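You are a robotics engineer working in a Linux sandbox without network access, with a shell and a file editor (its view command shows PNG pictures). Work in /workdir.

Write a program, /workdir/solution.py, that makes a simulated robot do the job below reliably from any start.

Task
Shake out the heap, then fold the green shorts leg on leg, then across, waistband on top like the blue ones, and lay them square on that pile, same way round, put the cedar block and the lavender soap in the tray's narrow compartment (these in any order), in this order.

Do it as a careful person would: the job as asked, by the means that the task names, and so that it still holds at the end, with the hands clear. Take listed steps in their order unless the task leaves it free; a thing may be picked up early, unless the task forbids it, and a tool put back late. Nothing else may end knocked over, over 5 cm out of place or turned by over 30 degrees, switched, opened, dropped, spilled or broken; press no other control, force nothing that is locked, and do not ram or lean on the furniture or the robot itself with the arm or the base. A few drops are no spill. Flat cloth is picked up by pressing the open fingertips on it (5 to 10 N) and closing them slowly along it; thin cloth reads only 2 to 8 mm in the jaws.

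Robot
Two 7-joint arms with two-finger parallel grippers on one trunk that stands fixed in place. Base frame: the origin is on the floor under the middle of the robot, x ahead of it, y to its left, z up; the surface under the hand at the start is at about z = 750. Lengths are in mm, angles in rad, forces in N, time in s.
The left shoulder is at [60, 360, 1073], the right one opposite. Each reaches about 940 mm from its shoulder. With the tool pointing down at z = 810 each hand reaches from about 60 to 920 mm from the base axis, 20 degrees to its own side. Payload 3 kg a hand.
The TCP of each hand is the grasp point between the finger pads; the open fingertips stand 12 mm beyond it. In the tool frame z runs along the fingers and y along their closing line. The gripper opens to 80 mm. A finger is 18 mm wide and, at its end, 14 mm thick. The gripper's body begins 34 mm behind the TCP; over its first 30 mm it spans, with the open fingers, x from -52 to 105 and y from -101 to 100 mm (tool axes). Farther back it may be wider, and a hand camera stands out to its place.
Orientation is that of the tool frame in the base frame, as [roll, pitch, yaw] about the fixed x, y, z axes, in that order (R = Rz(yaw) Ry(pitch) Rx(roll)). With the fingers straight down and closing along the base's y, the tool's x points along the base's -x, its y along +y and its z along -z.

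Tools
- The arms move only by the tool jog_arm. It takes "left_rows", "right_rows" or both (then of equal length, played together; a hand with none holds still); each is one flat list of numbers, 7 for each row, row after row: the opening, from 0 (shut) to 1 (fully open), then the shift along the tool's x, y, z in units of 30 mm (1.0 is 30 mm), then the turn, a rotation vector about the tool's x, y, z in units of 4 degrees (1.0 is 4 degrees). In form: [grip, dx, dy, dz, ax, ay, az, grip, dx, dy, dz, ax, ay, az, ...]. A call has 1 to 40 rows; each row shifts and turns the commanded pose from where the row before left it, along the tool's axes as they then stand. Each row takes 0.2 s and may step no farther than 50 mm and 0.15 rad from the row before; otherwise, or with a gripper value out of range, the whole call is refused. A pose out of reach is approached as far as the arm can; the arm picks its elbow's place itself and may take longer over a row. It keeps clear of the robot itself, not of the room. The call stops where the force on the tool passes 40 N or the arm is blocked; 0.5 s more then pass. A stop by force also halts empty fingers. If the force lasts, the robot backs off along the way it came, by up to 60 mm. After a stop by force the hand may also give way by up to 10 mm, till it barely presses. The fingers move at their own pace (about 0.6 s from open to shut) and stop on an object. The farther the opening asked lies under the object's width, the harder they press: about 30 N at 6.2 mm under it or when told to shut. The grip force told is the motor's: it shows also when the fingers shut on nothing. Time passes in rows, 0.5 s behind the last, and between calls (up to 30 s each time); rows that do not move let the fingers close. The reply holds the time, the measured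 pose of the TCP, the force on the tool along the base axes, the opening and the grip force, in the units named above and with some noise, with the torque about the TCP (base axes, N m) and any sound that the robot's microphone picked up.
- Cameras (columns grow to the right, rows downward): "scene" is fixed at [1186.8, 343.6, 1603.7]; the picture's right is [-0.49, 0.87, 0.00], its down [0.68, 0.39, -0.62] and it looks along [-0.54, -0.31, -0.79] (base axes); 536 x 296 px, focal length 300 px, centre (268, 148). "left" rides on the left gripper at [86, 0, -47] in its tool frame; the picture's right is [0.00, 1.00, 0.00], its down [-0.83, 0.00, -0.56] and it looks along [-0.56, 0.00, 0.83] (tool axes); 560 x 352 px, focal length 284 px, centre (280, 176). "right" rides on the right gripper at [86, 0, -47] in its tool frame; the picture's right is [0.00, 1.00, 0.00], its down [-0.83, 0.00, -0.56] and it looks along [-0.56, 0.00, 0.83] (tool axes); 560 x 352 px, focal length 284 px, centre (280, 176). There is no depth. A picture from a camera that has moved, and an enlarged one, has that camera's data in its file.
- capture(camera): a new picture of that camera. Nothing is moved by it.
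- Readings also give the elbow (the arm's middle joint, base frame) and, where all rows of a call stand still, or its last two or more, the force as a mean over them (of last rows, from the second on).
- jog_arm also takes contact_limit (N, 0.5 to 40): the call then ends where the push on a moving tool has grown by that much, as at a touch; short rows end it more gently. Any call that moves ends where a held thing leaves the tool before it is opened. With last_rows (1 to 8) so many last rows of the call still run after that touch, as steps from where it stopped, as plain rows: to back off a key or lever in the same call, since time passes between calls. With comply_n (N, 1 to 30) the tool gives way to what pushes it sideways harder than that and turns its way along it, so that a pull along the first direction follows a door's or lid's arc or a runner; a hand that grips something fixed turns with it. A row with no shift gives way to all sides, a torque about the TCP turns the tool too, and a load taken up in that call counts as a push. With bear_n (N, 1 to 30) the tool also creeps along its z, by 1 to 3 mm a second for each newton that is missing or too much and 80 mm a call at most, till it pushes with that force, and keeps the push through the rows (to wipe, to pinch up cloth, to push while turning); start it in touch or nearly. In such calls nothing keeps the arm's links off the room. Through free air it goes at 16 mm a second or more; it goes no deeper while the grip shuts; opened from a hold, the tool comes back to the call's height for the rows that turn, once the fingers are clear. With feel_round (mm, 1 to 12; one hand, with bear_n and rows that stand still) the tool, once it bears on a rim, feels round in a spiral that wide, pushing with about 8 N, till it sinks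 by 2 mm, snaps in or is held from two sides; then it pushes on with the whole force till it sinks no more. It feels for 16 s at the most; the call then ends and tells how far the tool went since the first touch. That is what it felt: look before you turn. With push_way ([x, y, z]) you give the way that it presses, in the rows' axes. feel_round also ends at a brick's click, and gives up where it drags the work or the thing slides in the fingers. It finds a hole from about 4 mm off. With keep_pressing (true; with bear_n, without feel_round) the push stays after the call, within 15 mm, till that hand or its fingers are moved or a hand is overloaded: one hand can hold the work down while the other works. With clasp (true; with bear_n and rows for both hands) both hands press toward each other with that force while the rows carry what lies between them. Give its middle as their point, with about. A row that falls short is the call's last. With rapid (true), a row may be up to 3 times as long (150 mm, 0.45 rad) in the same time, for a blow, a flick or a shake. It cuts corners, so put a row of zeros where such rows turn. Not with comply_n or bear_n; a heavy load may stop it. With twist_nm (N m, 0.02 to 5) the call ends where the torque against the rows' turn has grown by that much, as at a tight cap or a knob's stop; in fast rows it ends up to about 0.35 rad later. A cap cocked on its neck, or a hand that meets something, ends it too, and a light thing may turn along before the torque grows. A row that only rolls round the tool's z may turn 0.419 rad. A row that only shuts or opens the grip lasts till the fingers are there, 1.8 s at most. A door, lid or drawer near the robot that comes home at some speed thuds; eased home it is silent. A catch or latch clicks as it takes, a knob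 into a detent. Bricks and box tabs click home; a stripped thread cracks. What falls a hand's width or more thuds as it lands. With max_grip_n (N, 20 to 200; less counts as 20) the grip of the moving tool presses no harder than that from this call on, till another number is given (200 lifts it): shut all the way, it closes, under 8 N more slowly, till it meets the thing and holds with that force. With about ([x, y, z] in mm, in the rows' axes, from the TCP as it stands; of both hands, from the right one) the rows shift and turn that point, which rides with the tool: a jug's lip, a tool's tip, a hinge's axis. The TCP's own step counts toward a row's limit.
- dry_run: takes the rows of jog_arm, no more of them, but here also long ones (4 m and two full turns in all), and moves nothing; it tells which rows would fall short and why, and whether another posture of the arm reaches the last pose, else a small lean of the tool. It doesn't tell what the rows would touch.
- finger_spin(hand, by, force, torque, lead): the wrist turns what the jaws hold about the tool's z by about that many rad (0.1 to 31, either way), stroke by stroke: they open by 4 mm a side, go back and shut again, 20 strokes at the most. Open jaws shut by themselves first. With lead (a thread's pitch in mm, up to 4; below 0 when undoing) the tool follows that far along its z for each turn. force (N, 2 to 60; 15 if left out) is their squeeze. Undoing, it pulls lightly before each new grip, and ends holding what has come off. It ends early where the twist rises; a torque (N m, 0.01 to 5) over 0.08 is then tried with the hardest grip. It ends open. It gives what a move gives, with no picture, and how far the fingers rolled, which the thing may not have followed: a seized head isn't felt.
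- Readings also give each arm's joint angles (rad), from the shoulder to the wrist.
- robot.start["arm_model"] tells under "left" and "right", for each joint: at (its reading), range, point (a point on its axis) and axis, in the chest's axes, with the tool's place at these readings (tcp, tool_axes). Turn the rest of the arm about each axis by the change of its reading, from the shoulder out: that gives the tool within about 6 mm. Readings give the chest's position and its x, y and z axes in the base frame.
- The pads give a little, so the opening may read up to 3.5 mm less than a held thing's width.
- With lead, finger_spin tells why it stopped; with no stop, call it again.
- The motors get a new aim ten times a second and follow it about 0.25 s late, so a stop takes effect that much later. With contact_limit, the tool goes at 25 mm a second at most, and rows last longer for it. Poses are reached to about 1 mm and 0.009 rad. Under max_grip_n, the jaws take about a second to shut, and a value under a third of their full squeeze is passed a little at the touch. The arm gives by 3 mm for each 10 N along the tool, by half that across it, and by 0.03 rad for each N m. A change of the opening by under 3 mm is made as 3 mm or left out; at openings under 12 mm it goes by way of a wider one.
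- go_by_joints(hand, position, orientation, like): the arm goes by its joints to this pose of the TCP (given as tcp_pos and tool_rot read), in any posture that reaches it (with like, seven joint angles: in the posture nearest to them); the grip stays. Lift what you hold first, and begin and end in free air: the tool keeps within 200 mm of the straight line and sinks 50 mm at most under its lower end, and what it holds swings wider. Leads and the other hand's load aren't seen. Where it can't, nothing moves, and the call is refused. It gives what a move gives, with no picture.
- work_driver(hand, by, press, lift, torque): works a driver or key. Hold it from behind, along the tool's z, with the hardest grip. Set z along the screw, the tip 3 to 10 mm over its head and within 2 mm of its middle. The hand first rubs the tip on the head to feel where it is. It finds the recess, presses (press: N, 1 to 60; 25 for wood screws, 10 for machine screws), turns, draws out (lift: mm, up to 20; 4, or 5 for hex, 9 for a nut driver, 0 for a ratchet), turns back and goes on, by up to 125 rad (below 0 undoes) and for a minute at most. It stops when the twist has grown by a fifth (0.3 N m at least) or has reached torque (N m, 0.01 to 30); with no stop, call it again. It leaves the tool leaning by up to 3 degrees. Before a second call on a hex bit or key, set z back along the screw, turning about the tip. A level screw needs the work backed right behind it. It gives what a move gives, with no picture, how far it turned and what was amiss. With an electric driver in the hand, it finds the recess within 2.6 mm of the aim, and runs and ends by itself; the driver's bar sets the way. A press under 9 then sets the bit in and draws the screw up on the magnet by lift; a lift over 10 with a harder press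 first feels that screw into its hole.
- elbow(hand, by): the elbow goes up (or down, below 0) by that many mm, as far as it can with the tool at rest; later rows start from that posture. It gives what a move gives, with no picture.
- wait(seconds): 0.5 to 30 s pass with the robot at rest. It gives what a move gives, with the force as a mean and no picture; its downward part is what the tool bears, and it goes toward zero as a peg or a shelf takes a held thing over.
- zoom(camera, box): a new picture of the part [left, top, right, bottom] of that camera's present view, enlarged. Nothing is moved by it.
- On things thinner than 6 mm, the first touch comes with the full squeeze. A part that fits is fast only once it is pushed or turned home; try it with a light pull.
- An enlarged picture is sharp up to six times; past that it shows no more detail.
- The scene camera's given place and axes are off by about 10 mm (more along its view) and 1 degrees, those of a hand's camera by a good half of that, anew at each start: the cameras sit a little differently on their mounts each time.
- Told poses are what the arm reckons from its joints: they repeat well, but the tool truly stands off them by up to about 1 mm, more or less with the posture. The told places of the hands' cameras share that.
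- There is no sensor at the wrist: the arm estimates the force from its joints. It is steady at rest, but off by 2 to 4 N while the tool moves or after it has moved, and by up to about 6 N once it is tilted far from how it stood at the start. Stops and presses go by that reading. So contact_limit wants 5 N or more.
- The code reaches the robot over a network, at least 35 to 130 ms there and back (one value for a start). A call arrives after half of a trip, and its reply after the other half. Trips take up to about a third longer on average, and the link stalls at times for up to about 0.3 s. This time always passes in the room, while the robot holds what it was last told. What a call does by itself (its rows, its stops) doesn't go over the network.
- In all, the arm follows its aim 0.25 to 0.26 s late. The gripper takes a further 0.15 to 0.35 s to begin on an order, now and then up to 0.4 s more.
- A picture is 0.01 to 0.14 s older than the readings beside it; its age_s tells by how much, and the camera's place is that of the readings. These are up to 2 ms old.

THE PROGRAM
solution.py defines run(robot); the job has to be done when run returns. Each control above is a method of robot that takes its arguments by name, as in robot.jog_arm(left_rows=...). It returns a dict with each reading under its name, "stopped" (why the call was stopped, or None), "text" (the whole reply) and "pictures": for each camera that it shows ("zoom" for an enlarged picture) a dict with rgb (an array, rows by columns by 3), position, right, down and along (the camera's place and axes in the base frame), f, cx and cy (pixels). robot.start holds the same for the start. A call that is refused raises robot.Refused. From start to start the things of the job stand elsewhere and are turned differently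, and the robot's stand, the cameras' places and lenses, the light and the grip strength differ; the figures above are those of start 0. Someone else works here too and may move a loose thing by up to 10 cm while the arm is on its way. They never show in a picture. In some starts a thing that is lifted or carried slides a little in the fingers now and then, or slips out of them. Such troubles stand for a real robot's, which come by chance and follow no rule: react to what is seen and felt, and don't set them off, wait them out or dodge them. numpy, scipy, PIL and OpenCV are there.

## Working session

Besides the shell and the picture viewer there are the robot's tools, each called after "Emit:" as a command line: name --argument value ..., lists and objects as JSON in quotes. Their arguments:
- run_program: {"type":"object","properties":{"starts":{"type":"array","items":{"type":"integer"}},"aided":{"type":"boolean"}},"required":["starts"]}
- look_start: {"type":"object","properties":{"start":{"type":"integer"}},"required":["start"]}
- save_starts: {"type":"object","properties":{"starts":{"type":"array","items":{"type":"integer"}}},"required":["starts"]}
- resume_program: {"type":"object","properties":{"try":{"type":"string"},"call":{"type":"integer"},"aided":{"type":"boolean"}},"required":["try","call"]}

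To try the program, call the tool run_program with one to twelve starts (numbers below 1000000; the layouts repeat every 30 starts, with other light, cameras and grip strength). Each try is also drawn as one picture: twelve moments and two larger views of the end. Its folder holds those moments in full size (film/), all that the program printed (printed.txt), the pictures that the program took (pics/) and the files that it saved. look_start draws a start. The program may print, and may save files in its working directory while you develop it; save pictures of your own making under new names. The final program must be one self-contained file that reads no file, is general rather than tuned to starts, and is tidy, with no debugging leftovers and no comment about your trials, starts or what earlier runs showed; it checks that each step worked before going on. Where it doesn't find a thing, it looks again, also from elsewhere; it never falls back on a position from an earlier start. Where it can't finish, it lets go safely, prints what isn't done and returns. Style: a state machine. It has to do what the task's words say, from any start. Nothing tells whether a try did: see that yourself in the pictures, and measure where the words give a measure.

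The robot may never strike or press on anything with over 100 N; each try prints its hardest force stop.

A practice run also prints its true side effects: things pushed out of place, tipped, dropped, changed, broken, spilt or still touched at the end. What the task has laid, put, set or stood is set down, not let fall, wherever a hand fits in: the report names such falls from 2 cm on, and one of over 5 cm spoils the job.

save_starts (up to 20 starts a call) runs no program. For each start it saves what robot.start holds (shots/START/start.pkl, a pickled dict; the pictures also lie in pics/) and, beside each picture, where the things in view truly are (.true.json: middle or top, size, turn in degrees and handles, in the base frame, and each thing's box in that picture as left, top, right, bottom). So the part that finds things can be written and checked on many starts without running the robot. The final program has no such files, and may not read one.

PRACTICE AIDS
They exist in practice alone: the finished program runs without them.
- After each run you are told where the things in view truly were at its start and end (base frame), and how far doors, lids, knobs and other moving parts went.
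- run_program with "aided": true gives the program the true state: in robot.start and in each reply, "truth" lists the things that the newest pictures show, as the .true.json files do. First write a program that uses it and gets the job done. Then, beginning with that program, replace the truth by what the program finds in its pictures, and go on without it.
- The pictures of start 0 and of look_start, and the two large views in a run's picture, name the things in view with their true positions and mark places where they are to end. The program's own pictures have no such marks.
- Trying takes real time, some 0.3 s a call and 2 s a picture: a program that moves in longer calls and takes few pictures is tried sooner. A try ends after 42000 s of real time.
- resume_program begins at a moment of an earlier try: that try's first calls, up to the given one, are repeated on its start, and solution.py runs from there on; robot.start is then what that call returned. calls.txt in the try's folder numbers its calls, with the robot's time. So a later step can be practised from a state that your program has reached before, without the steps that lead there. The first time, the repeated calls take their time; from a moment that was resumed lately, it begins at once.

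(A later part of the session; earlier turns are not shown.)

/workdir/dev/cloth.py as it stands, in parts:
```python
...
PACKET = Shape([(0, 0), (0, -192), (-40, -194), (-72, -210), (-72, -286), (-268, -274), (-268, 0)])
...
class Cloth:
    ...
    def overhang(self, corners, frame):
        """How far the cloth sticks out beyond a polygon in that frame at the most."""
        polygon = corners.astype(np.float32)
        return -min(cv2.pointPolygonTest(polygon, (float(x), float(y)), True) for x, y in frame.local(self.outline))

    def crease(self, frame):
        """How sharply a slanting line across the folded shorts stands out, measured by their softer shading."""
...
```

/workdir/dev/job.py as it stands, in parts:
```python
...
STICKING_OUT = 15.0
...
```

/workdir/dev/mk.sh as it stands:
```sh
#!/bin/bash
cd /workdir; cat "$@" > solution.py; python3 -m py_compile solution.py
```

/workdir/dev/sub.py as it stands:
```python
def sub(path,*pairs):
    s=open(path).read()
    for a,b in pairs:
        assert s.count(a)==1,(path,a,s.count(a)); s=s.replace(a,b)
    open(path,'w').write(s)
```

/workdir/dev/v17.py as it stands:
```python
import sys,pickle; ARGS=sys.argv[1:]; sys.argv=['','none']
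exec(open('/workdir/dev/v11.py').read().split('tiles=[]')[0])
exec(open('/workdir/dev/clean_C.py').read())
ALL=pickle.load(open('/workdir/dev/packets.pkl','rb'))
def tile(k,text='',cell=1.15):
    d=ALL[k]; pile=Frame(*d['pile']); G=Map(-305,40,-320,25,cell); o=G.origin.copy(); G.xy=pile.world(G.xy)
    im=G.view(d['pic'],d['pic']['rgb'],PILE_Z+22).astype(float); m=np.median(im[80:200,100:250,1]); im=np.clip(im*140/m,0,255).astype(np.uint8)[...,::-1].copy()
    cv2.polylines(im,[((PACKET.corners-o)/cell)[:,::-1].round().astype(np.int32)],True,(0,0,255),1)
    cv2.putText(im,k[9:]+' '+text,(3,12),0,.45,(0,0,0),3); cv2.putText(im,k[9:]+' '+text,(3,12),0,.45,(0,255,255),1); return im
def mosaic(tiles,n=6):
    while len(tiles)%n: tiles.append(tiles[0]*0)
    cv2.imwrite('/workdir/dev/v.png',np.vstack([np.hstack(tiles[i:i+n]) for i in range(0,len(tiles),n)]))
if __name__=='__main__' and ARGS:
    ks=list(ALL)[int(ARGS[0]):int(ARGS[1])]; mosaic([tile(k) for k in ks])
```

```bash
cd /workdir && sed -n 585,625p dev/job.py; cat dev/v24.py; cat dev/mock.py | head -50
```

```text
        self.release(HANDS, 30.0)
        arms.move({h: Way(arms.aim[h][0] + at(self.pile.axes[0] * -45.0, 35.0)) for h in HANDS}, step=20.0)
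        return self.smooth

    def smooth(self):
        """Pats the waistband's free end flat."""
        spot = at(self.pile.world(BAND_END), PILE_Z + TIP + 14.0)
        self.travel({"left": view("left", *OVERVIEW["left"])})
        if self.travel({"right": Way(spot + 80.0 * UP, self.pile.yaw, UPRIGHT, 0.45)}):
            self.arms.move({"right": [Way(spot + height * UP) for height in (15, 0, 0, 0, 70)]}, step=20.0)
        return self.check_pile

    def check_pile(self):
        """Measures the folded shorts against the pile; if they are off, they are folded anew with a better aim."""
        self.overview()
        self.cloth = self.see_packet()
        if self.cloth is None:
            return self.look
        local = self.pile.local(self.cloth.outline)
        low, high = local.min(0) - PACKET.corners.min(0), local.max(0) - PACKET.corners.max(0)
        gap, frame = self.cloth.fit(PACKET)
        off = max(abs(np.array([low, high, high - low])).max(), 3.5 * abs(wrap(frame.yaw - self.pile.yaw)))
        spent = max(self.visits["check_pile"] - 1, self.visits["look"] // LOOKS_PER_FOLDING)
        (tolerance, leeway, sharpest), *later = NEAT[min(spent, len(NEAT) - 1):]
        flat = gap < 8.5 and self.cloth.area > 0.92 * PACKET.area
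        self.neat = (flat and off < tolerance and self.cloth.overhang(PACKET.hull, self.pile) < STICKING_OUT
                     and self.cloth.overhang(PACKET.corners, self.pile) < leeway and self.cloth.crease(frame) < sharpest)
        if later and not self.neat:
            drift = self.pile.local(frame.world(PACKET.middle)) - PACKET.middle
            self.fold_rest = np.clip(self.fold_rest - 0.5 * flat * drift, FOLD_REST - 15.0, FOLD_REST + 15.0)
            return self.fetch
        self.recover = self.put_back
        return self.seek_block

    # ------------------------------------------------------------ states: the blocks

    def plan_block(self, name, block):
        """To the narrow compartment, or to the open table first where no one grip serves both ends."""
        others = [self.stack(40.0)] + [box for other, box in self.blocks.items() if other != name]
        spot = Frame(self.tray.world([BLOCK_SPOTS[name], NARROW_AT]), self.tray.yaw)
        clear = Frame(self.tray.world([150.0, TRAY[1] / 2 + 150.0]), self.tray.yaw)
# runs the real check_pile on the stored packet pictures
import sys; sys.argv=['']
exec(open('/workdir/dev/v17.py').read()); exec(open('/workdir/solution.py').read())
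last=None; out=[]
for k,d in ALL.items():
    if k[:12]!=last:
        j=Job.__new__(Job); j.visits=Counter(); j.fold_rest=FOLD_REST; j.overview=lambda:None; last=k[:12]
    j.tray=Box(*d['tray'],TRAY); j.pile=Frame(*d['pile']); j.see=lambda h:d['pic']; j.visits['check_pile']+=1; j.visits['look']+=7
    out.append(f"{k[9:]} {j.check_pile().__name__} {j.fold_rest.round()}")
print(' | '.join(out[:30]))
import sys,pickle,numpy as np,cv2,json,os,importlib.util
from scipy.spatial.transform import Rotation as Rot
class Refused(Exception): pass
class Mock:
    Refused=Refused
    def __init__(s,start=1,render=None):
        s.start=pickle.load(open(f'/workdir/shots/{start}/start.pkl','rb')); s.m=s.start['arm_model']
        s.truth=json.load(open(f'/workdir/shots/{start}/pics/000_scene.true.json'))['things']; s.start['truth']=s.truth
        s.q={h:np.array(s.m[h]['at']) for h in s.m}; s.clock=0; s.g={h:80. for h in s.m}; s.poly=None; s.no=start
        s.cmd={h:s.fk(h,s.q[h])[:2] for h in s.m}; s.n=0
    def fk(s,h,q):
        m=s.m[h]; R=np.eye(3); t=np.zeros(3); ax=[];pt=[]
        for i in range(7):
            a=np.array(m['axis'][i]); p=np.array(m['point'][i]); ax.append(R@a); pt.append(R@p+t)
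            Q=Rot.from_rotvec(a/np.linalg.norm(a)*(q[i]-m['at'][i])).as_matrix(); t=t+R@(p-Q@p); R=R@Q
        p=R@np.array(m['tcp'])+t; T=Rot.from_matrix(R@np.array(m['tool_axes']).T).as_matrix()
        J=np.array([np.r_[np.cross(a,p-b),a*300] for a,b in zip(ax,pt)]).T
        return p+[0,0,1073],T,J,pt
    def ik(s,h,p,R):
        q=s.q[h].copy(); lo,hi=np.array(s.m[h]['range']).T; lo=lo.copy(); lo[3]=0.55
        for it in range(25):
            P,T,J,_=s.fk(h,q); e=np.r_[p-P,Rot.from_matrix(R@T.T).as_rotvec()*300]
            if it>2 and np.abs(e).max()<.2: break
            Ji=J.T@np.linalg.inv(J@J.T+100*np.eye(6)); n=np.zeros(7); n[2]=-.05*q[2]*(it<3)
            q=np.clip(q+np.clip(Ji@e+(np.eye(7)-Ji@J)@n,-.2,.2),lo,hi)
        s.q[h]=q; return np.linalg.norm(e[:3]),np.linalg.norm(e[3:])/300
    def reply(s):
        r={'stopped':None,'text':'','pictures':{},'clock':s.clock,'truth':s.truth}
        for h in s.m:
            p,R=s.fk(h,s.q[h])[:2]
            r.update({h+'_tcp_pos':p.tolist(),h+'_tool_rot':Rot.from_matrix(R).as_euler('xyz').tolist(),h+'_finger_gap':round(max(s.g[h],4),1),h+'_force':[0,0,0],h+'_gripper_force':0,h+'_joint angles':s.q[h].tolist()})
        return r
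    def jog_arm(s,left_rows=None,right_rows=None,**k):
        s.n+=1; rows={h:np.array(r).reshape(-1,7) for h,r in (('left',left_rows),('right',right_rows)) if r is not None}
        n={len(r) for r in rows.values()}; assert len(n)==1; n=n.pop(); assert 1<=n<=40
        lim=3 if k.get('rapid') else 1; worst={}; near=1e9; bend=9; s.closest=(1e9,)
        for i in range(n):
            for h,r in rows.items():
                g,d,w=r[i,0],r[i,1:4]*30,r[i,4:]*np.radians(4)
                assert 0<=g<=1 and np.linalg.norm(d)<=50*lim and np.linalg.norm(w)<=.15*lim,(h,i,g,d,w)
                p,R=s.cmd[h]; s.cmd[h]=(p+R@d,R@Rot.from_rotvec(w).as_matrix()); s.g[h]=g*80 if g>0 else s.shut()
                e=s.ik(h,*s.cmd[h])
                if e[0]>3 or e[1]>.03: worst[h]=(i,n,np.round(e,2),s.cmd[h][0].round(),s.q[h].round(2))
            near=min(near,s.clearance()); bend=min(bend,s.q['left'][5],s.q['right'][5])
        if worst: print('call',s.n,'SHORT',worst)
        if bend<.25: print('call',s.n,'WRIST',round(bend,2))
        if near<float(os.environ.get('NEAR',15)): print('call',s.n,'NEAR',round(near),[s.cmd[h][0].round() for h in s.m],*s.closest[1:])
        for h in worst: s.cmd[h]=s.fk(h,s.q[h])[:2]
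        s.clock+=n*.2+.6; return s.reply()
    def go_by_joints(s,hand,position,orientation,like):
```

```bash
cd /workdir && cat dev/job.py
```

```text
# ---------------------------------------------------------------- the job

# Views are (eye, target, yaw) of a hand's camera.
SURVEY = [{"left": ([600, 300, 1200], [600, 0, 750], -90), "right": ([600, -520, 1150], [600, -280, 750], 90)},
          {"left": ([720, 130, 1180], [560, 20, 750], -180), "right": ([740, -330, 1150], [580, -330, 750], 180)},
          {"left": ([380, 190, 1330], [600, 190, 750], 0), "right": ([470, -340, 1200], [580, -340, 750], 0)}]
OVERVIEW = SURVEY[-1]
SIDE_VIEW = ([480, -400, 950], [480, 0, 950], 90)
TAIL_VIEW = ([520, -230, 1130], [520, 60, 750], 90)
BLOCK_VIEWS = [(380, 120, 1080), (330, 300, 1150), (330, -60, 1150), (200, 130, 1080)]
BLOCK_SPOTS = {"cedar block": -45.0, "lavender soap": 75.0}

UNTANGLED = 630.0          # how long the shorts hang from one corner when no fold is left in them
BITE = 30.0                # how far inside a corner the fingers pinch
WAIST_BITE = 25.0
CROSS_HOLD = {"left": 21.0, "right": 233.0}     # from the middle fold to the pinches that make the cross fold
CROSS_SLANT = {"left": 10.0, "right": 0.0}      # keeps the wrists apart there
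PRESS = 7.0
WIDEST = {"waist": 345.0, "seam": 450.0, "hems": 500.0, "ends": 500.0}
FARTHEST_WAIST = 804.0     # beyond this x the arms get in each other's way along the middle line
TENSION = 8.0              # keeps both layers of the waistband together; more rolls it over
DRAW_IN = [(460, 320), (420, 275), (320, 170), (200, 70), (100, 45), (80, 28)]
SWING = [(-76, 8, 307), (41, 8, 318), (157, 8, 328), (146, 8, 230), (143, 8, 117), (92, 5, 93), (61, 3, 69),
         (31, 2, 46), (0, 0, 24)]
FOLD_REST = np.array([-243.0, -130.0])     # in the pile's frame, the point between the hands as they let go
BAND_END = np.array([-28.0, -150.0])       # in the pile's frame too
STICKING_OUT = 15.0
# Folding after folding: how far edges and size may be off the pile's, how far the cloth may reach into the notch
# that the pile has between its hems and its waistband, and how sharp a crease may be.
NEAT = [(20.0, 15.0, 0.6)] * 5 + [(22.0, 24.0, 0.9)] + [(25.0, 40.0, 0.9)] * 2
LOOKS_PER_FOLDING = 9
PATIENCE = {"survey": 4, "look": 95, "seek_block": 14, "take_block": 20}


class Mishap(Exception):
    """A step did not work out; the hands let go and the job looks afresh."""


def view(hand, eye, target, yaw):
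    pos, rot = camera_pose(np.array(eye, float), target, yaw)
    own, tilt = yaw_and_tilt(hand, pos, rot)
    return Way(pos, yaw + wrap(own - yaw), tilt, 1.0)


def above(hand, pinch):
    """The waypoint that puts a hand's camera straight over a pinch's corner, turned as little as may be."""
    for yaw in pinch.yaw + np.array(sorted(range(-180, 180, 15), key=abs)):
        for lean in (20.0, 32.0):
            tilt = -lean * direction(yaw)
            rot = orientation(yaw, tilt)
            pos = at(pinch.corner.tip, TABLE_Z + 240.0) - rot @ CAMERA_AT
            if attainable(hand, pos, rot) and abs(wrist_yaw(hand, pos, yaw) - yaw) < 1.0:
                return Way(pos, yaw, tilt, pinch.opening / 80.0)
    raise Mishap("a place is out of reach")


def hovering(pinches):
    """Waypoints over the pinches; two hands that end close together come in from their own sides."""
    middle = np.mean([p.pos for p in pinches.values()], 0)
    return {h: Way(p.pos + 75.0 * UP + unit(p.pos - middle) * max(150.0 - np.linalg.norm(p.pos - middle), 0.0),
                   p.yaw, p.tilt, p.opening / 80.0) for h, p in pinches.items()}


def apart(pair):
    return np.linalg.norm(pair[0].tip - pair[1].tip)


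class Job:
    """A state machine: each state is a method that returns the next one, or None at the end."""

    def __init__(self, robot):
        self.arms = Arms(robot)
        self.visits = Counter()
        self.recover = self.survey
        self.mount = {hand: np.zeros(6) for hand in HANDS}
        self.near = self.left = self.tray = self.pile = None
        self.blocks = {}
        self.cloth = self.pinches = self.hold = self.yaws = self.apex = None
        self.lays = ["heap"]           # by what hold the shorts were laid down, each time
        self.held = []                 # where the hands last let go of them
        self.missed = []               # tips at which the heap was pinched
        self.misses = self.shakes = 0
        self.span = self.length = 0.0
        self.fold_rest = FOLD_REST
        self.neat = False
        self.loose = list(BLOCKS)
        self.block = self.carry = None

    def run(self):
        state = self.survey
        while state:
            name = state.__name__
            self.visits[name] += 1
            state = self.step(state) if self.visits[name] <= PATIENCE.get(name, 100) else self.finish()

    def step(self, state):
        try:
            return state()
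        except (Mishap, ValueError, self.arms.robot.Refused):
            return self.recover

    def finish(self):
        """Takes the hands clear and tells what isn't done."""
        with suppress(self.arms.robot.Refused):
            self.overview()
        undone = [f"put the {name} in the narrow compartment" for name in self.loose]
        if not self.neat:
            undone.insert(0, "fold the green shorts and lay them square on the pile")
        if not self.visits["shake_out"]:
            undone.insert(0, "shake out the heap")
        print("Not done: " + "; ".join(undone) + "." if undone else "The job is done.")

    # ------------------------------------------------------------ moving and seeing

    def go(self, ways, **options):
        if not self.arms.move(ways, **options):
            raise Mishap("a move was stopped")

    def travel(self, ways):
        """Takes empty hands up from the work and then to their places."""
        routes = {}
        for hand, way in ways.items():
            pos = self.arms.aim[hand][0]
            routes[hand] = [Way(at(pos, max(pos[2], TABLE_Z + 125.0))), way]
        if all(np.allclose(route[0].pos, self.arms.aim[h][0]) for h, route in routes.items()):
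            routes = {h: route[1:] for h, route in routes.items()}
        return self.arms.move(routes, step=100.0)

    def withdraw(self, ways):
        """Takes empty hands to places high over the table; an arm that is stuck or wound up goes by its joints."""
        arms = self.arms
        if not self.travel(ways):
            for hand in ways:
                arms.ease(hand)
                pos = arms.pos(hand)
                nearer = pos + 0.2 * (SHOULDER[hand] - pos) * (np.linalg.norm(SHOULDER[hand] - pos) > 650.0)
                arms.move({hand: Way(at(nearer, max(pos[2], TABLE_Z + 250.0)))})
        for hand, way in list(ways.items()) * 2:
            astray = np.linalg.norm(arms.pos(hand) - way.pos) > 15.0
            if (astray or arms.wound_up(hand)) and arms.pos(hand)[2] > TABLE_Z + 200.0:
                arms.jump(hand, way.pos, within_reach(hand, way.pos, orientation(way.yaw, way.tilt)))

    def overview(self):
        self.withdraw({hand: view(hand, *OVERVIEW[hand]) for hand in HANDS})

    def see(self, hand):
        return remounted(self.arms.picture(hand), self.mount[hand])

    def see_cloth(self, from_far):
        """The shorts on the table. Raised parts show truest from straight above them."""
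        middle = np.mean(self.lane())
        far = ([self.near + 400.0, middle, 1330.0], [self.near + 205.0, middle, TABLE_Z], -180.0)
        for eye in (far, OVERVIEW["left"]) if from_far else (OVERVIEW["left"], far):
            self.withdraw({"left": view("left", *eye), "right": view("right", *OVERVIEW["right"])})
            pic = self.see("left")
            self.note_blocks(pic)
            self.cloth = find_cloth(pic, self.table_map())
            if self.cloth:
                return self.cloth
        self.cloth = self.see_packet()
        return self.cloth

    def see_packet(self):
        x, y = self.tray.origin
        return find_cloth(self.see("right"), Map(x - 260, x + 260, y - 320, y + 320, 1.5), 20000.0, PILE_Z + 22.0)

    def see_pile(self, pic):
        tray = find_tray(pic, self.near)
        pile = tray and find_pile(pic, tray)
        if pile:
            self.tray, self.pile = tray, pile
        return bool(pile)

    def note_blocks(self, pic):
        grid = self.block_map()
        allowed = self.tray.distance(grid.xy) > 2.0
        seen = {name: find_block(pic, name, grid, allowed) for name in self.loose}
        self.blocks.update({name: block for name, block in seen.items() if block})
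        return seen

    def see_block(self, pic, name):
        """The block as the picture shows it: on the table, in the narrow compartment or on its wall."""
        grid = self.block_map()
        allowed = (self.tray.distance(grid.xy) > 0.0) | (self.narrow().distance(grid.xy) < 12.0)
        block = self.note_blocks(pic).get(name)
        if block and self.tray.distance(block.corners()).min() > 4.0:
            return block
        return find_block(pic, name, grid, allowed, TABLE_Z + TRAY_FLOOR) or block

    # ------------------------------------------------------------ the room

    def narrow(self):
        return Box(self.tray.world([0.0, NARROW_AT]), self.tray.yaw, NARROW)

    def stowed(self, block):
        return block is not None and self.narrow().distance(block.corners()).max() < 2.5

    def stack(self, height, margin=20.0):
        return Box(self.pile.world(-FOLDED / 2), self.pile.yaw, [*FOLDED + margin, PILE_Z + height - TABLE_Z])

    def obstacles(self):
        return [self.tray, self.stack(4.0, 0.0), *self.blocks.values()]

    def lane(self):
        """The right and left bounds of the free part of the table."""
        return max(box.corners()[:, 1].max() for box in self.obstacles()), self.left

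    def table_map(self):
        return Map(self.near - 60.0, self.near + 720.0, self.tray.origin[1] - 150.0, self.left + 80.0, 2.0)

    def block_map(self):
        return Map(self.near + 10.0, self.near + 640.0, -700.0, 300.0, 1.5)

    # ------------------------------------------------------------ handling cloth

    def holds(self, hand):
        return self.arms.grip[hand] == 0.0 and 0.8 < self.arms.gap(hand) < 30.0

    def check_hold(self, *hands):
        if not all(self.holds(hand) for hand in hands):
            raise Mishap("the cloth is not in the fingers")

    def pinch_corner(self, hand, corner, later=0.0, bite=BITE):
        """A pinch just inside the corner, or deeper where the table's edge or a thing is too near."""
        for deeper in (0.0, 10.0, 20.0, 30.0):
            xy = corner.tip + (bite + deeper) * corner.inward
            on_table = xy[0] > self.near + 32.0 and xy[1] < self.left - 22.0
            pinch = on_table and plan_pinch(hand, xy, heading(corner.inward) + 90.0, self.obstacles(), later)
            if pinch:
                pinch.corner, pinch.bite = corner, bite
                return pinch
        return None

    def choose(self, pinches, hold):
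        """Takes on a pair of pinches as the next hold, if both hands can make theirs."""
        if not all(pinches.values()):
            return False
        routes = {h: [above(h, p)] if p.corner else [] for h, p in pinches.items()}
        if not self.arms.reaches({h: routes[h] + [way, Way(pinches[h].pos + 40.0 * UP), Way(pinches[h].pos)]
                                  for h, way in hovering(pinches).items()}):
            return False
        self.pinches, self.hold, self.apex = pinches, hold, None
        return True

    def choose_corners(self, corners, hold):
        """Shares two corners out to the hands."""
        corners = sorted(corners, key=lambda c: -c.tip[1] - 0.2 * c.tip[0])
        for order in (corners, corners[::-1]) if apart(corners) > 290.0 else ():
            across = heading(order[1].tip - order[0].tip)
            if abs(wrap(across + 90.0)) > 105.0 or order[1].tip[1] > 280.0:
                continue
            pinches = {}
            for hand, corner, toward in zip(HANDS, order, (across, across + 180.0)):
                later = wrap(-90.0 - across) - 45.0 * SIDE[hand] - wrap(heading(corner.inward) - toward)
                pinches[hand] = self.pinch_corner(hand, corner, later, WAIST_BITE if hold == "waist" else BITE)
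            if self.choose(pinches, hold):
                return True
        return False

    def choose_waist(self, frame):
        return self.choose_corners([self.cloth.waist_corner(frame, side) for side in (1, -1)], "waist")

    def choose_hems(self, frame):
        return self.choose_corners([self.cloth.hem_corner(frame, side) for side in (1, -1)], "hems")

    def choose_tips(self, hold):
        """The tip that hung free and one that was held: the hems lie farthest apart, a side seam lies straight."""
        def freedom(corner):
            return min(np.linalg.norm(corner.tip - xy) for xy in self.held)

        tips = self.cloth.tips()
        pairs = [(a, b) for i, a in enumerate(tips) for b in tips[:i] if max(freedom(a), freedom(b)) > 150.0]
        pairs = sorted((pair for pair in pairs if apart(pair) > 400.0), key=apart, reverse=True)
        if hold == "seam":
            pairs = [pair for pair in pairs if apart(pair) < 530.0 and self.cloth.spans(*pair)]
        if not any(self.choose_corners(pair, hold) for pair in pairs[:3]):
            return False
        self.apex = max(HANDS, key=lambda hand: freedom(self.pinches[hand].corner))
        return True

    def choose_middle_line(self, frame):
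        line = self.cloth.middle_line(frame)
        return line is not None and self.choose(
            {hand: plan_pinch(hand, xy, frame.yaw + 90.0, self.obstacles(), 90.0, 0.0, 80.0, facing=facing)
             for hand, xy, facing in zip(HANDS, line, (180.0, 0.0))}, "legs")

    def choose_cross_line(self, frame):
        start, width = self.cloth.cross_line(frame)
        return width > CROSS_HOLD["right"] + 12.0 and self.choose(
            {hand: plan_pinch(hand, frame.world(start - [0.0, inside]), frame.yaw, self.obstacles(), leeway=0.0,
                              facing=frame.yaw - 90.0 * SIDE[hand], slant=CROSS_SLANT[hand])
             for hand, inside in CROSS_HOLD.items()}, "fold")

    def aim(self, pinches):
        """Looks at each corner from straight above, where its height doesn't shift it."""
        if not self.travel({hand: above(hand, pinch) for hand, pinch in pinches.items()}):
            raise Mishap("a hand did not get over its corner")
        better = {}
        for hand, pinch in pinches.items():
            x, y = pinch.corner.tip
            cloth = find_cloth(self.see(hand), Map(x - 130, x + 130, y - 130, y + 130, 1.5), 1500.0)
            corner = cloth and cloth.corner(-pinch.corner.inward, pinch.corner.tip, 60.0)
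            if corner is None or np.linalg.norm(corner.tip - pinch.corner.tip) > 62.0:
                raise Mishap("the corner is no longer there")
            corner.inward = unit(corner.inward + pinch.corner.inward)
            better[hand] = self.pinch_corner(hand, corner, pinch.later, pinch.bite) or pinch
< truncated lines 309-453 >
...          raise Mishap("the shorts do not hang from the hand")
        low = at(top, min(TABLE_Z + self.length + 25.0, top[2]))
        end = np.array([top[0] + 70.0, left - 140.0, max(low[2] - 190.0, TABLE_Z + 100.0)])
        self.go({"left": [Way(low), Way(end)], "right": [Way(), view("right", *TAIL_VIEW)]})
        self.check_hold("left")
        return self.take_tail if self.length > UNTANGLED or self.shakes > 6 else self.change_hold

    def change_hold(self):
        """Lays the shorts down and takes them by the tip that hung lowest."""
        self.go({"left": Way([self.near + 420.0, self.left - 170.0, TABLE_Z + 70.0])}, step=70.0)
        self.release(["left"], 60.0)
        pinch = self.pinch_corner("left", self.tail())
        if pinch is None:
            return self.look
        self.travel({"left": Way(at(self.arms.aim["left"][0], TABLE_Z + 220.0)), "right": view("right", *SIDE_VIEW)})
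        self.pinch({"left": pinch})
        return self.shake_out

    def take_tail(self):
        """The right hand takes the tip that hung lowest, so that both ends are held."""
        pinch = self.pinch_corner("right", self.tail(), 45.0)
        if pinch is None:
            raise Mishap("the lowest tip is out of reach")
        self.pinch({"right": pinch})
        self.span, self.hold, self.apex = 0.86 * self.length, "ends", None
        self.yaws = {"left": -135.0, "right": pinch.yaw + pinch.later}
        return self.spread

    def take_corners(self):
        pinches = self.aim(self.pinches)
        self.yaws = {hand: pinch.yaw + pinch.later for hand, pinch in pinches.items()}
        self.span = np.linalg.norm(pinches["left"].xy - pinches["right"].xy) - 25.0
        self.pinch(pinches)
        return self.spread

    def spread(self):
        """Shakes the shorts out between both hands and draws them onto the table over its edge."""
        arms = self.arms
        right, left = self.lane()
        widest = min(WIDEST[self.hold], left - right - 100.0)
        middle = min(max(self.tray.corners()[:, 1].max() + 320.0, right + 45.0 + widest / 2), left - 25.0 - widest / 2)

        def both(span, *points):
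            return {h: [Way([self.near + x, middle + span / 2 * SIDE[h], TABLE_Z + z], self.yaws[h], UPRIGHT)
                        for x, z in points] for h in HANDS}

        ways = both(np.clip(self.span, 260.0, widest - 40.0), (190.0, 590.0))
        self.go({h: [Way(arms.aim[h][0] + 90.0 * UP)] + ways[h] for h in HANDS}, step=60.0, hold=2)
        self.check_hold(*HANDS)
        taut = not arms.move(both(widest, (190.0, 590.0)), step=5.0, contact_limit=5.0)
        tension = (arms.force("right") - arms.force("left"))[1] / 2
        stretch = np.clip(1.8 * (TENSION - tension), 0.0, 12.0) if self.hold == "waist" else -8.0
        span = np.linalg.norm(arms.pos("left") - arms.pos("right")) + taut * stretch
        if self.apex and span < LENGTH:
            # Held along a side seam, the shorts hang out beyond the hand that has the waistband.
            middle = np.clip(middle - 55.0 * SIDE[self.apex], right + 45.0 + span / 2, left - 25.0 - span / 2)
        self.go(both(span, (190.0, 590.0)))
        self.shake(HANDS, np.array([-100.0, 0.0, 0.0]), 2)
        self.go(both(span, (-60.0, 580.0)), step=35.0, hold=3)
        self.check_hold(*HANDS)
        far = min(458.0, FARTHEST_WAIST - self.near) if self.hold == "waist" else 458.0
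        self.go(both(span, (-55.0, 170.0), (80.0, 60.0), (far - 28.0, 55.0), (far, 26.0)))
        self.check_hold(*HANDS)
        self.laid(self.hold)
        self.release(HANDS)
        arms.move({hand: Way(arms.aim[hand][0] + [35.0, 0.0, 25.0]) for hand in HANDS}, step=25.0)
        return self.look

    def let_go(self):
        """Sets down whatever cloth is still held: where it is, or from the air in the middle of the table."""
        arms = self.arms
        self.misses += 1
        holding = [hand for hand in HANDS if self.holds(hand)]
        if all(arms.pos(hand)[2] < TABLE_Z + 32.0 for hand in holding):
            holding = []
        empty = [hand for hand in HANDS if hand not in holding]
        if empty:
            self.release(empty, 60.0, 8.0)
            self.withdraw({h: Way([520.0, 430.0 * SIDE[h], 1150.0], -90.0 * SIDE[h], UPRIGHT) for h in empty})
        if holding:
            shift = [self.near + 230.0, np.mean(self.lane())] - np.mean([arms.pos(h)[:2] for h in holding], 0)
            arms.move({h: [Way(at(arms.pos(h), 1430.0)), Way(at(arms.pos(h)[:2] + shift, 1430.0), tilt=UPRIGHT),
                           Way(at(arms.pos(h)[:2] + shift, TABLE_Z + 80.0))] for h in holding}, step=60.0)
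            self.laid("heap")
            self.release(holding, 60.0)
        return self.look

    # ------------------------------------------------------------ states: folding

    def fold_legs(self):
        """Lifts the shorts by their middle line, so that leg hangs on leg, and lays them down so."""
        self.hover(self.pinches)
        self.lays.append("creased")
        self.gather("right", self.pinches["right"])
        self.press(self.pinches)
        if self.arms.gap("right") < 2.8:
            raise Mishap("only one leg is in the fingers")
        y = self.left - 130.0 - np.linalg.norm(self.pinches["left"].xy - self.pinches["right"].xy) / 2
        self.go(self.together(self.lift_off(340.0)[:-1] + [(self.near + 400.0, y, 350.0, 90.0)]), hold=2)
        self.check_hold(*HANDS)
        self.shake(HANDS, np.array([-70.0, 0.0, 0.0]), 2)
        self.go(self.together([(self.near + x, y, height, 90.0) for x, height in DRAW_IN]), step=40.0)
        self.check_hold(*HANDS)
        self.laid("legs")
        self.release(HANDS)
        return self.look

    def check_legs(self):
        gap, frame = self.cloth.fit(LEG_ON_LEG)
        smooth = gap < 11.0 and self.cloth.area > 0.94 * LEG_ON_LEG.area
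        return self.fold_across if smooth and self.choose_cross_line(frame) else self.lift_heap

    def fold_across(self):
        """Picks the shorts up along the line of the cross fold, so that both halves hang down."""
        self.see_pile(self.see("right"))
        self.pinch(self.pinches, force=8.0)
        self.lays.append("heap")
        tilts = {hand: pinch.tilt for hand, pinch in self.pinches.items()}
        self.go(self.together(self.lift_off(PILE_Z - TABLE_Z + SWING[0][2]), tilts), hold=1)
        self.check_hold(*HANDS)
        return self.lay_on_pile

    def lay_on_pile(self):
        """Swings the hanging halves out over the pile and lays them down, the fold last."""
        arms = self.arms
        ready, *swing = [(*self.pile.world(self.fold_rest + shift), PILE_Z - TABLE_Z + height, self.pile.yaw + 90.0)
                         for *shift, height in SWING]
        tilts = {"left": tilt_toward(self.pile.origin - SHOULDER["left"][:2], 25.0), "right": np.array([12.0, 0.0])}
        self.go(self.together([ready], tilts), step=30.0, hold=8)
        self.check_hold(*HANDS)
        arms.play({h: [(way.pos, within_reach(h, way.pos, orientation(way.yaw, way.tilt)), 0.0) for way in ways]
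                   for h, ways in self.together(swing, tilts).items()}, rapid=True)
        self.release(HANDS, 30.0)
        arms.move({h: Way(arms.aim[h][0] + at(self.pile.axes[0] * -45.0, 35.0)) for h in HANDS}, step=20.0)
        return self.smooth

    def smooth(self):
        """Pats the waistband's free end flat."""
        spot = at(self.pile.world(BAND_END), PILE_Z + TIP + 14.0)
        self.travel({"left": view("left", *OVERVIEW["left"])})
        if self.travel({"right": Way(spot + 80.0 * UP, self.pile.yaw, UPRIGHT, 0.45)}):
            self.arms.move({"right": [Way(spot + height * UP) for height in (15, 0, 0, 0, 70)]}, step=20.0)
        return self.check_pile

    def check_pile(self):
        """Measures the folded shorts against the pile; if they are off, they are folded anew with a better aim."""
        self.overview()
        self.cloth = self.see_packet()
        if self.cloth is None:
            return self.look
        local = self.pile.local(self.cloth.outline)
        low, high = local.min(0) - PACKET.corners.min(0), local.max(0) - PACKET.corners.max(0)
        gap, frame = self.cloth.fit(PACKET)
        off = max(abs(np.array([low, high, high - low])).max(), 3.5 * abs(wrap(frame.yaw - self.pile.yaw)))
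        spent = max(self.visits["check_pile"] - 1, self.visits["look"] // LOOKS_PER_FOLDING)
        (tolerance, leeway, sharpest), *later = NEAT[min(spent, len(NEAT) - 1):]
        flat = gap < 8.5 and self.cloth.area > 0.92 * PACKET.area
        self.neat = (flat and off < tolerance and self.cloth.overhang(PACKET.hull, self.pile) < STICKING_OUT
                     and self.cloth.overhang(PACKET.corners, self.pile) < leeway and self.cloth.crease(frame) < sharpest)
        if later and not self.neat:
            drift = self.pile.local(frame.world(PACKET.middle)) - PACKET.middle
            self.fold_rest = np.clip(self.fold_rest - 0.5 * flat * drift, FOLD_REST - 15.0, FOLD_REST + 15.0)
            return self.fetch
        self.recover = self.put_back
        return self.seek_block

    # ------------------------------------------------------------ states: the blocks

    def plan_block(self, name, block):
        """To the narrow compartment, or to the open table first where no one grip serves both ends."""
        others = [self.stack(40.0)] + [box for other, box in self.blocks.items() if other != name]
        spot = Frame(self.tray.world([BLOCK_SPOTS[name], NARROW_AT]), self.tray.yaw)
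        clear = Frame(self.tray.world([150.0, TRAY[1] / 2 + 150.0]), self.tray.yaw)
        # A block that leans on the tray's wall is gripped above the rim.
        for tips_height, near in ((5.0, others + [self.tray]), (TRAY[2] + 3.0, others)):
            carry = (plan_carry(block, tips_height, spot, TRAY_FLOOR, near, [self.stack(48.0)])
                     or plan_carry(block, tips_height, clear, 0.0, near, near))
            if carry:
                return carry
        return None

    def holds_block(self):
        return self.arms.grip["right"] == 0.0 and self.arms.gap("right") > 15.0

    def set_down(self, pos):
        """Lowers the block till it bears. True if it got down to that place."""
        self.arms.move({"right": Way(pos - 6.0 * UP)}, step=4.0, contact_limit=7.0)
        return self.arms.pos("right")[2] < pos[2] + 9.0

    def seek_block(self):
        """Looks for the next block, from several places till it is seen."""
        if not self.loose:
            return self.check_blocks
        for x, y, z in BLOCK_VIEWS:
            eye = np.array([self.near + x, self.tray.origin[1] + y, z])
            self.travel({"right": view("right", eye, at(eye[:2] + [0.0, 60.0], TABLE_Z), 90.0)})
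            self.block = self.see_block(self.see("right"), self.loose[0])
            if self.block:
                return self.take_block
        self.loose.reverse()
        return self.seek_block

    def take_block(self):
        """Comes over the block, makes sure that it is still there, and grips it."""
        arms, name, block = self.arms, self.loose[0], self.block
        if self.stowed(block):
            self.blocks.pop(self.loose.pop(0), None)
            return self.seek_block
        carry = self.plan_block(name, block)
        if carry:
            self.travel({"right": Way(carry.take.pos + 100.0 * UP, carry.take.yaw, carry.take.tilt, carry.take.grip)})
            self.block = self.see_block(self.see("right"), name)
            if self.block is None:
                return self.seek_block
            if np.linalg.norm(block.origin - self.block.origin) > 20.0:
                return self.take_block
            carry = self.plan_block(name, self.block) or carry
        if carry is None:
            self.loose.reverse()
            return self.seek_block
        self.carry, take = carry, carry.take
        self.go({"right": [Way(take.pos + 95.0 * UP, take.yaw, take.tilt, take.grip), Way(take.pos + 34.0 * UP)]},
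                step=30.0)
        arms.move({"right": Way(take.pos)}, step=5.0, contact_limit=8.0)
        if arms.pos("right")[2] > take.pos[2] + 6.0:
            raise Mishap("the fingers came down on something")
        arms.move({"right": Way(grip=0.0)}, hold=1)
        if min(abs(arms.gap("right") - width) for width in (carry.width, block.size[2])) > 7.0:
            raise Mishap("the block is not in the fingers")
        return self.put_block

    def put_block(self):
        """Carries the block low, round the pile, and sets it down in the narrow compartment."""
        take, put = self.carry.take, self.carry.put
        height = take.pos[2] + 48.0
        start, end = self.tray.local(take.pos), self.tray.local(put.pos)
        beside = max(start[1], end[1], TRAY[1] / 2 + 45.0)
        self.go({"right": [Way(at(take.pos, height)), Way(at(self.tray.world([start[0], beside]), height)),
                           Way(at(self.tray.world([end[0], beside]), height), put.yaw, put.tilt),
                           Way(at(put.pos, height))]}, step=30.0)
        for aside in (0.0, 8.0, -8.0):
            pos = put.pos + at(self.tray.axes[1] * aside, 0.0)
            self.go({"right": [Way(at(self.arms.aim["right"][0], pos[2] + 28.0)), Way(pos + 28.0 * UP)]}, step=30.0)
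            if not self.holds_block():
                raise Mishap("the block has slipped")
            if self.set_down(pos):
                self.release(["right"], 80.0 * take.grip)
                self.go({"right": Way(pos + 100.0 * UP)}, step=35.0)
                self.block = self.see_block(self.see("right"), self.loose[0])
                return self.take_block if self.block else self.seek_block
        raise Mishap("the block does not go in")

    def put_back(self):
        """Sets a block that is still in the fingers down where it was taken."""
        arms = self.arms
        if self.holds_block():
            take, here = self.carry.take, arms.pos("right")
            if np.linalg.norm((here - take.pos)[:2]) > 10.0:
                height = take.pos[2] + 90.0
                arms.move({"right": [Way(at(here, height)), Way(at(take.pos, height), take.yaw, take.tilt),
                                     Way(take.pos + 30.0 * UP)]}, step=30.0)
            self.set_down(take.pos)
        if self.carry and arms.grip["right"] == 0.0:
            self.release(["right"], 80.0 * self.carry.take.grip)
        arms.move({"right": Way(arms.pos("right") + 70.0 * UP)}, step=35.0)
        return self.seek_block

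    def check_blocks(self):
        """Sees that both blocks lie in the narrow compartment."""
        middle = self.narrow().origin
        self.travel({"right": view("right", at(middle, 1120.0), at(middle + [0.0, 40.0], TABLE_Z), 90.0)})
        pic = self.see("right")
        self.loose = [name for name in BLOCKS if not self.stowed(self.see_block(pic, name))]
        return self.seek_block if self.loose else self.finish


def run(robot):
    Job(robot).run()
```

```bash
cd /workdir && python3 - <<'E'
exec(open('dev/sub.py').read())
sub('dev/job.py',("""        self.neat = (flat and off < tolerance and self.cloth.overhang(PACKET.hull, self.pile) < STICKING_OUT
                     and self.cloth.overhang(PACKET.corners, self.pile) < leeway and self.cloth.crease(frame) < sharpest)
""","""        beyond, in_notch = (self.cloth.overhang(bounds, self.pile) for bounds in (PACKET.hull, PACKET.corners))
        tucked = beyond < STICKING_OUT and in_notch < leeway
        self.neat = flat and off < tolerance and tucked and self.cloth.crease(frame) < sharpest
"""))
E
dev/mk.sh dev/core.py dev/vis.py dev/cal.py dev/cloth.py dev/job.py && cp solution.py dev/clean_E.py && awk 'length>120' solution.py; sed -i 's/out\[:30\]/out/' dev/v24.py; time python3 dev/v24.py; sed -n 50,100p dev/mock.py
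```

```text
172_202 fetch [-240. -126.] | 174_152 seek_block [-243. -130.] | 175_203 fetch [-241. -125.] | 177_126 fetch [-244. -127.] | 178_130 fetch [-246. -123.] | 179_154 seek_block [-243. -130.] | 180_119 seek_block [-243. -130.] | 182_115 fetch [-246. -127.] | 189_168 fetch [-246. -129.] | 189_268 fetch [-248. -128.] | 194_126 fetch [-244. -129.] | 194_226 fetch [-251. -128.] | 194_323 fetch [-253. -125.] | 198_199 fetch [-247. -128.] | 203_114 fetch [-246. -128.] | 211_150 fetch [-237. -126.] | 211_299 fetch [-228. -122.] | 211_392 fetch [-228. -118.] | 211_484 fetch [-228. -115.] | 211_714 seek_block [-228. -115.] | 213_121 fetch [-242. -128.] | 213_251 fetch [-241. -125.] | 213_360 fetch [-241. -125.] | 213_469 seek_block [-241. -125.] | 214_380 fetch [-247. -122.] | 214_477 fetch [-250. -115.] | 214_592 fetch [-252. -115.] | 214_763 fetch [-254. -115.] | 214_948 fetch [-256. -115.] | 214_1053 seek_block [-256. -115.] | 215_293 seek_block [-243. -130.] | 216_199 fetch [-243. -128.] | 216_298 seek_block [-243. -128.] | 217_137 fetch [-243. -130.] | 217_365 fetch [-240. -131.] | 217_474 fetch [-237. -131.] | 218_118 fetch [-246. -127.] | 218_218 fetch [-250. -124.] | 218_351 fetch [-251. -120.] | 218_460 fetch [-251. -121.] | 218_565 fetch [-253. -122.] | 218_789 fetch [-246. -121.] | 220_131 fetch [-245. -125.] | 220_269 fetch [-246. -121.] | 220_368 fetch [-247. -116.] | 220_517 seek_block [-247. -116.] | 221_117 fetch [-245. -122.] | 221_221 fetch [-245. -120.] | 221_387 fetch [-246. -116.] | 221_528 fetch [-245. -115.] | 221_727 fetch [-242. -115.] | 226_113 fetch [-237. -127.] | 226_215 seek_block [-237. -127.] | 231_495 fetch [-243. -130.] | 231_611 fetch [-242. -124.] | 231_747 fetch [-242. -119.] | 231_848 seek_block [-242. -119.] | 236_128 seek_block [-243.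 -130.] | 240_203 seek_block [-243. -130.] | 240_386 seek_block [-243. -130.] | 240_481 fetch [-246. -125.] | 240_603 seek_block [-246. -125.] | 242_128 seek_block [-243. -130.] | 249_169 seek_block [-243. -130.] | 252_205 fetch [-243. -130.] | 252_325 fetch [-237. -133.] | 252_431 fetch [-235. -135.] | 252_644 fetch [-235. -135.] | 252_768 seek_block [-235. -135.] | 253_270 fetch [-241. -129.] | 253_368 seek_block [-241. -129.] | 255_120 fetch [-241. -129.] | 255_358 fetch [-241. -128.] | 255_466 fetch [-242. -126.] | 255_561 fetch [-241. -128.] | 257_254 seek_block [-243. -130.] | 259_306 seek_block [-243. -130.] | 260_185 seek_block [-243. -130.] | 262_180 fetch [-242. -131.] | 263_219 fetch [-242. -126.] | 263_322 fetch [-243. -123.] | 263_448 fetch [-242. -124.] | 263_614 fetch [-245. -130.] | 263_781 seek_block [-245. -130.] | 267_129 fetch [-243. -130.] | 267_310 fetch [-242. -133.] | 267_403 fetch [-240. -134.]
    def go_by_joints(s,hand,position,orientation,like):
        s.n+=1; s.q[hand]=np.array(like,float)
        for _ in range(6): s.ik(hand,*s.cmd[hand])
        s.clock+=3; return s.reply()
    def dry_run(s,**k): return {'text':'every row is in reach','stopped':None}
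    def shut(s): return 4.
    def clearance(s):
        B={}
        for h in s.m:
            p,R,_,pt=s.fk(h,s.q[h]); pt=[x+[0,0,1073] for x in pt]
            b=[(pt[3]+(pt[4]-pt[3])*t,60) for t in np.linspace(0,1,6)]+[(p-R[:,2]*z,50) for z in (130,170,210,260)]+[(p+R@[0,y,-65],33) for y in (-70,-35,0,35,70)]+[(p+R@[80,0,-55],28),(p,10)]
            B[h]=(np.array([x[0] for x in b]),np.array([x[1] for x in b]))
        D=np.linalg.norm(B['left'][0][:,None]-B['right'][0][None],axis=2)-B['left'][1][:,None]-B['right'][1][None]; i,j=np.unravel_index(D.argmin(),D.shape)
        if D.min()<s.closest[0]: s.closest=(D.min().round(),i,j,B['left'][0][i].round(),B['right'][0][j].round())
        return D.min()
    def wait(s,seconds): s.n+=1; s.clock+=seconds; return s.reply()
    def cam(s,c):
        if c=='scene': return dict(s.start['pictures']['scene'])
        p,R=s.fk(c,s.q[c])[:2]
        return dict(position=p+R@[86,0,-47],right=R@[0,1,0],down=R@[-.8268,0,-.5625],along=R@[-.5625,0,.8268],f=283.5,cx=280.,cy=176.,rgb=np.zeros((352,560,3),np.uint8))
    def draw(s,pic):
        im=np.full(pic['rgb'].shape,(90,50,25),np.uint8); T={}
        for t in s.truth[::-1]: T[t['name']]=t
        def fill(P,z,c):
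            P=np.c_[np.array(P,float)[:,:2],np.broadcast_to(z,len(P))]
            P=np.vstack([np.linspace(a,b,30) for a,b in zip(P,np.roll(P,-1,0))])-pic['position']; d=P@pic['along']; P=P[d>25]; d=d[d>25]
            if len(d)>2: cv2.fillPoly(im,[np.clip(np.c_[pic['cx']+pic['f']*(P@pic['right'])/d-.5,pic['cy']+pic['f']*(P@pic['down'])/d-.5]*16,-3e5,3e5).astype(np.int32)],c,cv2.LINE_AA,4)
        def rect(t,size=None,off=(0,0)):
            a=np.radians(t['yaw']); R=np.array([[np.cos(a),np.sin(a)],[-np.sin(a),np.cos(a)]])
            return np.array(t['centre'][:2])+(np.array([[1,1],[-1,1],[-1,-1],[1,-1]])*np.array(size or t['size'][:2])/2+off)@R
        dx=50*(s.no==23); fill([[340+dx,502-dx],[340+dx,-800],[1100,-800],[1100,502-dx]],750,(150,148,143))
        fill(rect(T['pine linen tray']),774,(225,195,130))
        fill(rect(max([t for t in s.truth if 'blue' in t['name']],key=lambda t:t['centre'][2]),(285,265),(-14,0)),786,(60,65,95))
        for n,c in(('cedar block',(205,130,85)),('lavender soap',(185,150,195))):
            for z in np.linspace(750,T[n]['foot_top_z'][1],8): fill(rect(T[n]),z,c)
        P=s.poly() if s.poly else None
        if P is not None: fill(P[0],P[1],(70,100,70))
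        pic['rgb']=im; return pic
    def capture(s,camera):
        s.n+=1; r=s.reply(); r['pictures']={camera:s.draw(s.cam(camera))}; return r
    def zoom(s,camera,box):
        s.n+=1; p=s.cam(camera); H,W=p['rgb'].shape[:2]; k=min(W/(box[2]-box[0]),H/(box[3]-box[1]))
        p['cx']=W/2+(p['cx']-(box[0]+box[2])/2)*k; p['cy']=H/2+(p['cy']-(box[1]+box[3])/2)*k; p['f']*=k
        r=s.reply(); r['pictures']={'zoom':s.draw(p)}; return r
def load_solution():
    os.makedirs('/tmp/mock',exist_ok=True); os.chdir('/tmp/mock')
    sp=importlib.util.spec_from_file_location('solution','/workdir/solution.py'); m=importlib.util.module_from_spec(sp); sp.loader.exec_module(m); return m
if __name__=='__main__':
    m=load_solution()
    for st in sys.argv[1:]:
        r=Mock(int(st))
real	0m3.678s
user	0m3.587s
sys	0m0.336s
```

```bash
cd /workdir && sed -n 305,456p dev/job.py
```

```text
            if corner is None or np.linalg.norm(corner.tip - pinch.corner.tip) > 62.0:
                raise Mishap("the corner is no longer there")
            corner.inward = unit(corner.inward + pinch.corner.inward)
            better[hand] = self.pinch_corner(hand, corner, pinch.later, pinch.bite) or pinch
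        return better

    def hover(self, pinches):
        if not self.travel(hovering(pinches)):
            raise Mishap("a hand did not get over the cloth")

    def press(self, pinches, force=PRESS, settle=3):
        """Presses the open fingertips on the cloth and closes them slowly along it."""
        arms = self.arms
        self.go({h: [Way(p.pos + 40.0 * UP), Way(p.pos - 12.0 * p.rot[:, 2])] for h, p in pinches.items()}, step=30.0)
        arms.play({h: [(*arms.aim[h], p.opening / 80.0 * part) for part in [1.0] * settle + [0.75, 0.5, 0.25, 0.0]]
                   for h, p in pinches.items()}, bear_n=force)
        if arms.last["stopped"]:
            arms.play({h: [(*arms.aim[h], 0.0)] * 2 for h in pinches})
        self.check_hold(*pinches)

    def pinch(self, pinches, **options):
        self.hover(pinches)
        self.press(pinches, **options)

    def gather(self, hand, pinch):
        """Draws the cloth under the open fingertips half way together, and leaves it there."""
        self.go({hand: [Way(pinch.pos + 40.0 * UP), Way(pinch.pos - 10.0 * pinch.rot[:, 2])]}, step=30.0)
        self.arms.play({hand: [(*self.arms.aim[hand], g) for g in (1.0, 1.0, 1.0, 0.8, 0.6, 0.45, 0.45)]}, bear_n=6.0)
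        self.go({hand: [Way(pinch.pos + 25.0 * UP), Way(pinch.pos + 50.0 * UP, grip=1.0)]}, step=25.0)

    def release(self, hands, opening=36.0, rise=0.0):
        self.arms.move({hand: Way(self.arms.aim[hand][0] + rise * UP, grip=opening / 80.0) for hand in hands})

    def shake(self, hands, stroke, times):
        arms = self.arms
        arms.play({h: [(arms.aim[h][0] + stroke * k, arms.aim[h][1], 0.0) for k in (1, 1, 0, 0) * times]
                   for h in hands}, rapid=True)
        self.check_hold(*hands)

    def together(self, stations, tilts=None):
        """Waypoints that take both pinches through stations (x, y, height, heading) of the line between them."""
        line = self.pinches["left"].xy - self.pinches["right"].xy
        half = np.linalg.norm(line) / 2
        return {h: [Way(at(np.array([x, y]) + half * SIDE[h] * direction(yaw), TABLE_Z + height),
                        self.pinches[h].yaw + wrap(yaw - heading(line)), tilts[h] if tilts else UPRIGHT)
                    for x, y, height, yaw in stations] for h in HANDS}

    def lift_off(self, height):
        """Stations that raise both pinches from the table and turn them till the hands are side by side."""
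        left, right = (self.pinches[hand].xy for hand in HANDS)
        start = heading(left - right)
        return [(*(left + right) / 2, max(height * rise, 70.0), start + wrap(90.0 - start) * part)
                for rise, part in ((0.2, 0.0), (0.5, 0.22), (0.8, 0.5), (1.0, 0.75), (1.0, 1.0))]

    def laid(self, hold):
        self.lays.append(hold)
        self.held = [self.arms.pos(hand)[:2] for hand in HANDS]
        self.misses = 0

    def tail(self):
        cloth = find_cloth(self.see("right"), self.table_map())
        if cloth is None:
            raise Mishap("the shorts are not in view")
        return cloth.corner([-0.15, -1.0])

    # ------------------------------------------------------------ states: shaking out

    def survey(self):
        """Trues up the hand cameras and finds the table, the tray, the pile and the blocks."""
        shift = np.array([30.0, -25.0, 30.0]) * (self.visits["survey"] - 1)
        views = [(h, pic) for h, pic in self.arms.robot.start["pictures"].items() if h in HANDS]
        for poses in SURVEY:
            self.travel({h: view(h, eye + shift, target, yaw) for h, (eye, target, yaw) in poses.items()})
            views += [(hand, self.arms.picture(hand)) for hand in HANDS]
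        self.mount = mount_errors(views)
        pics = [remounted(pic, self.mount[hand]) for hand, pic in views]
        edges = find_table(pics[-2])
        if edges is None:
            raise Mishap("the table is not in view")
        self.near, self.left = edges
        if not any(self.see_pile(pic) for pic in pics[::-2]):
            raise Mishap("the tray with its pile is not in view")
        for pic in pics:
            self.note_blocks(pic)
        self.recover = self.let_go
        return self.look

    def look(self):
        """Sees how the shorts lie and picks the hold that takes them furthest."""
        last = self.lays[-1]
        cloth = self.see_cloth(last == "waist")
        if cloth is None:
            return self.survey
        if last == "heap" or self.misses > 1 or cloth.area < 0.4 * FLAT.area:
            return self.lift_heap
        if last == "legs":
            return self.check_legs
        shapes = (FLAT, TUCKED) if last == "waist" else (FLAT, TUCKED, STRADDLED)
        gap, frame = min((cloth.fit(shape) for shape in shapes), key=lambda fit: fit[0])
        if last == "waist":
            if gap < 19.0 and abs(frame.yaw) < 25.0 and self.choose_middle_line(frame):
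                return self.fold_legs
            chosen = gap < 30.0 and self.choose_hems(frame)
        elif gap < 21.0:
            chosen = self.choose_waist(frame) or self.choose_hems(frame)
        else:
            twisted = last == "hems" and gap < 28.0 and abs(frame.yaw) > 155.0
            chosen = twisted and self.choose_tips("seam")
        stuck = "heap" not in self.lays[-4:]
        return self.take_corners if chosen or not stuck and self.choose_tips("hems") else self.lift_heap

    def lift_heap(self):
        """Takes the heap by one of its tips."""
        tips = self.cloth.tips() + [self.cloth.corner(direction(a)) for a in (90, 45, 0, 135, -45, 180, -90)]
        tips.sort(key=lambda c: sum(np.linalg.norm(c.tip - old) < 30.0 for old in self.missed))
        for corner in tips:
            pinch = self.pinch_corner("left", corner)
            if pinch:
                self.missed.append(corner.tip)
                self.pinch({"left": pinch})
                self.shakes = 0
                return self.shake_out
        return self.fetch

    def fetch(self):
        """Takes the shorts by their middle, wherever they lie, to bring them back to the open table."""
        xy = self.cloth.middle
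        floor = TABLE_Z + 12.0 + max(box.size[2] * (box.distance(xy) < 50.0) for box in self.obstacles())
        for hand in HANDS if xy[1] > 0.0 else HANDS[::-1]:
            pinch = plan_pinch(hand, xy, 90.0, [], floor=floor)
            if pinch:
                self.pinch({hand: pinch}, force=8.0, settle=10)
                self.go({hand: Way(pinch.pos + 100.0 * UP)})
                return self.let_go
        return self.finish

    def shake_out(self):
        """Shakes the shorts from the left hand and trails them out, their lowest tip last."""
        arms = self.arms
        right, left = self.lane()
        top = np.array([self.near + 150.0, right + 110.0, 1460.0])
        self.laid("heap")
        self.go({"left": [Way(arms.aim["left"][0] + 120.0 * UP), Way(top, -90.0, UPRIGHT)],
                 "right": [Way(), view("right", *SIDE_VIEW)]}, step=75.0)
        self.shake(["left"], -90.0 * UP, 2)
        self.shakes += 1
        self.length = hanging_length(self.see("right"), arms.pos("left"))
        if self.length is None:
            raise Mishap("the shorts do not hang from the hand")
        low = at(top, min(TABLE_Z + self.length + 25.0, top[2]))
        end = np.array([top[0] + 70.0, left - 140.0, max(low[2] - 190.0, TABLE_Z + 100.0)])
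        self.go({"left": [Way(low), Way(end)], "right": [Way(), view("right", *TAIL_VIEW)]})
```

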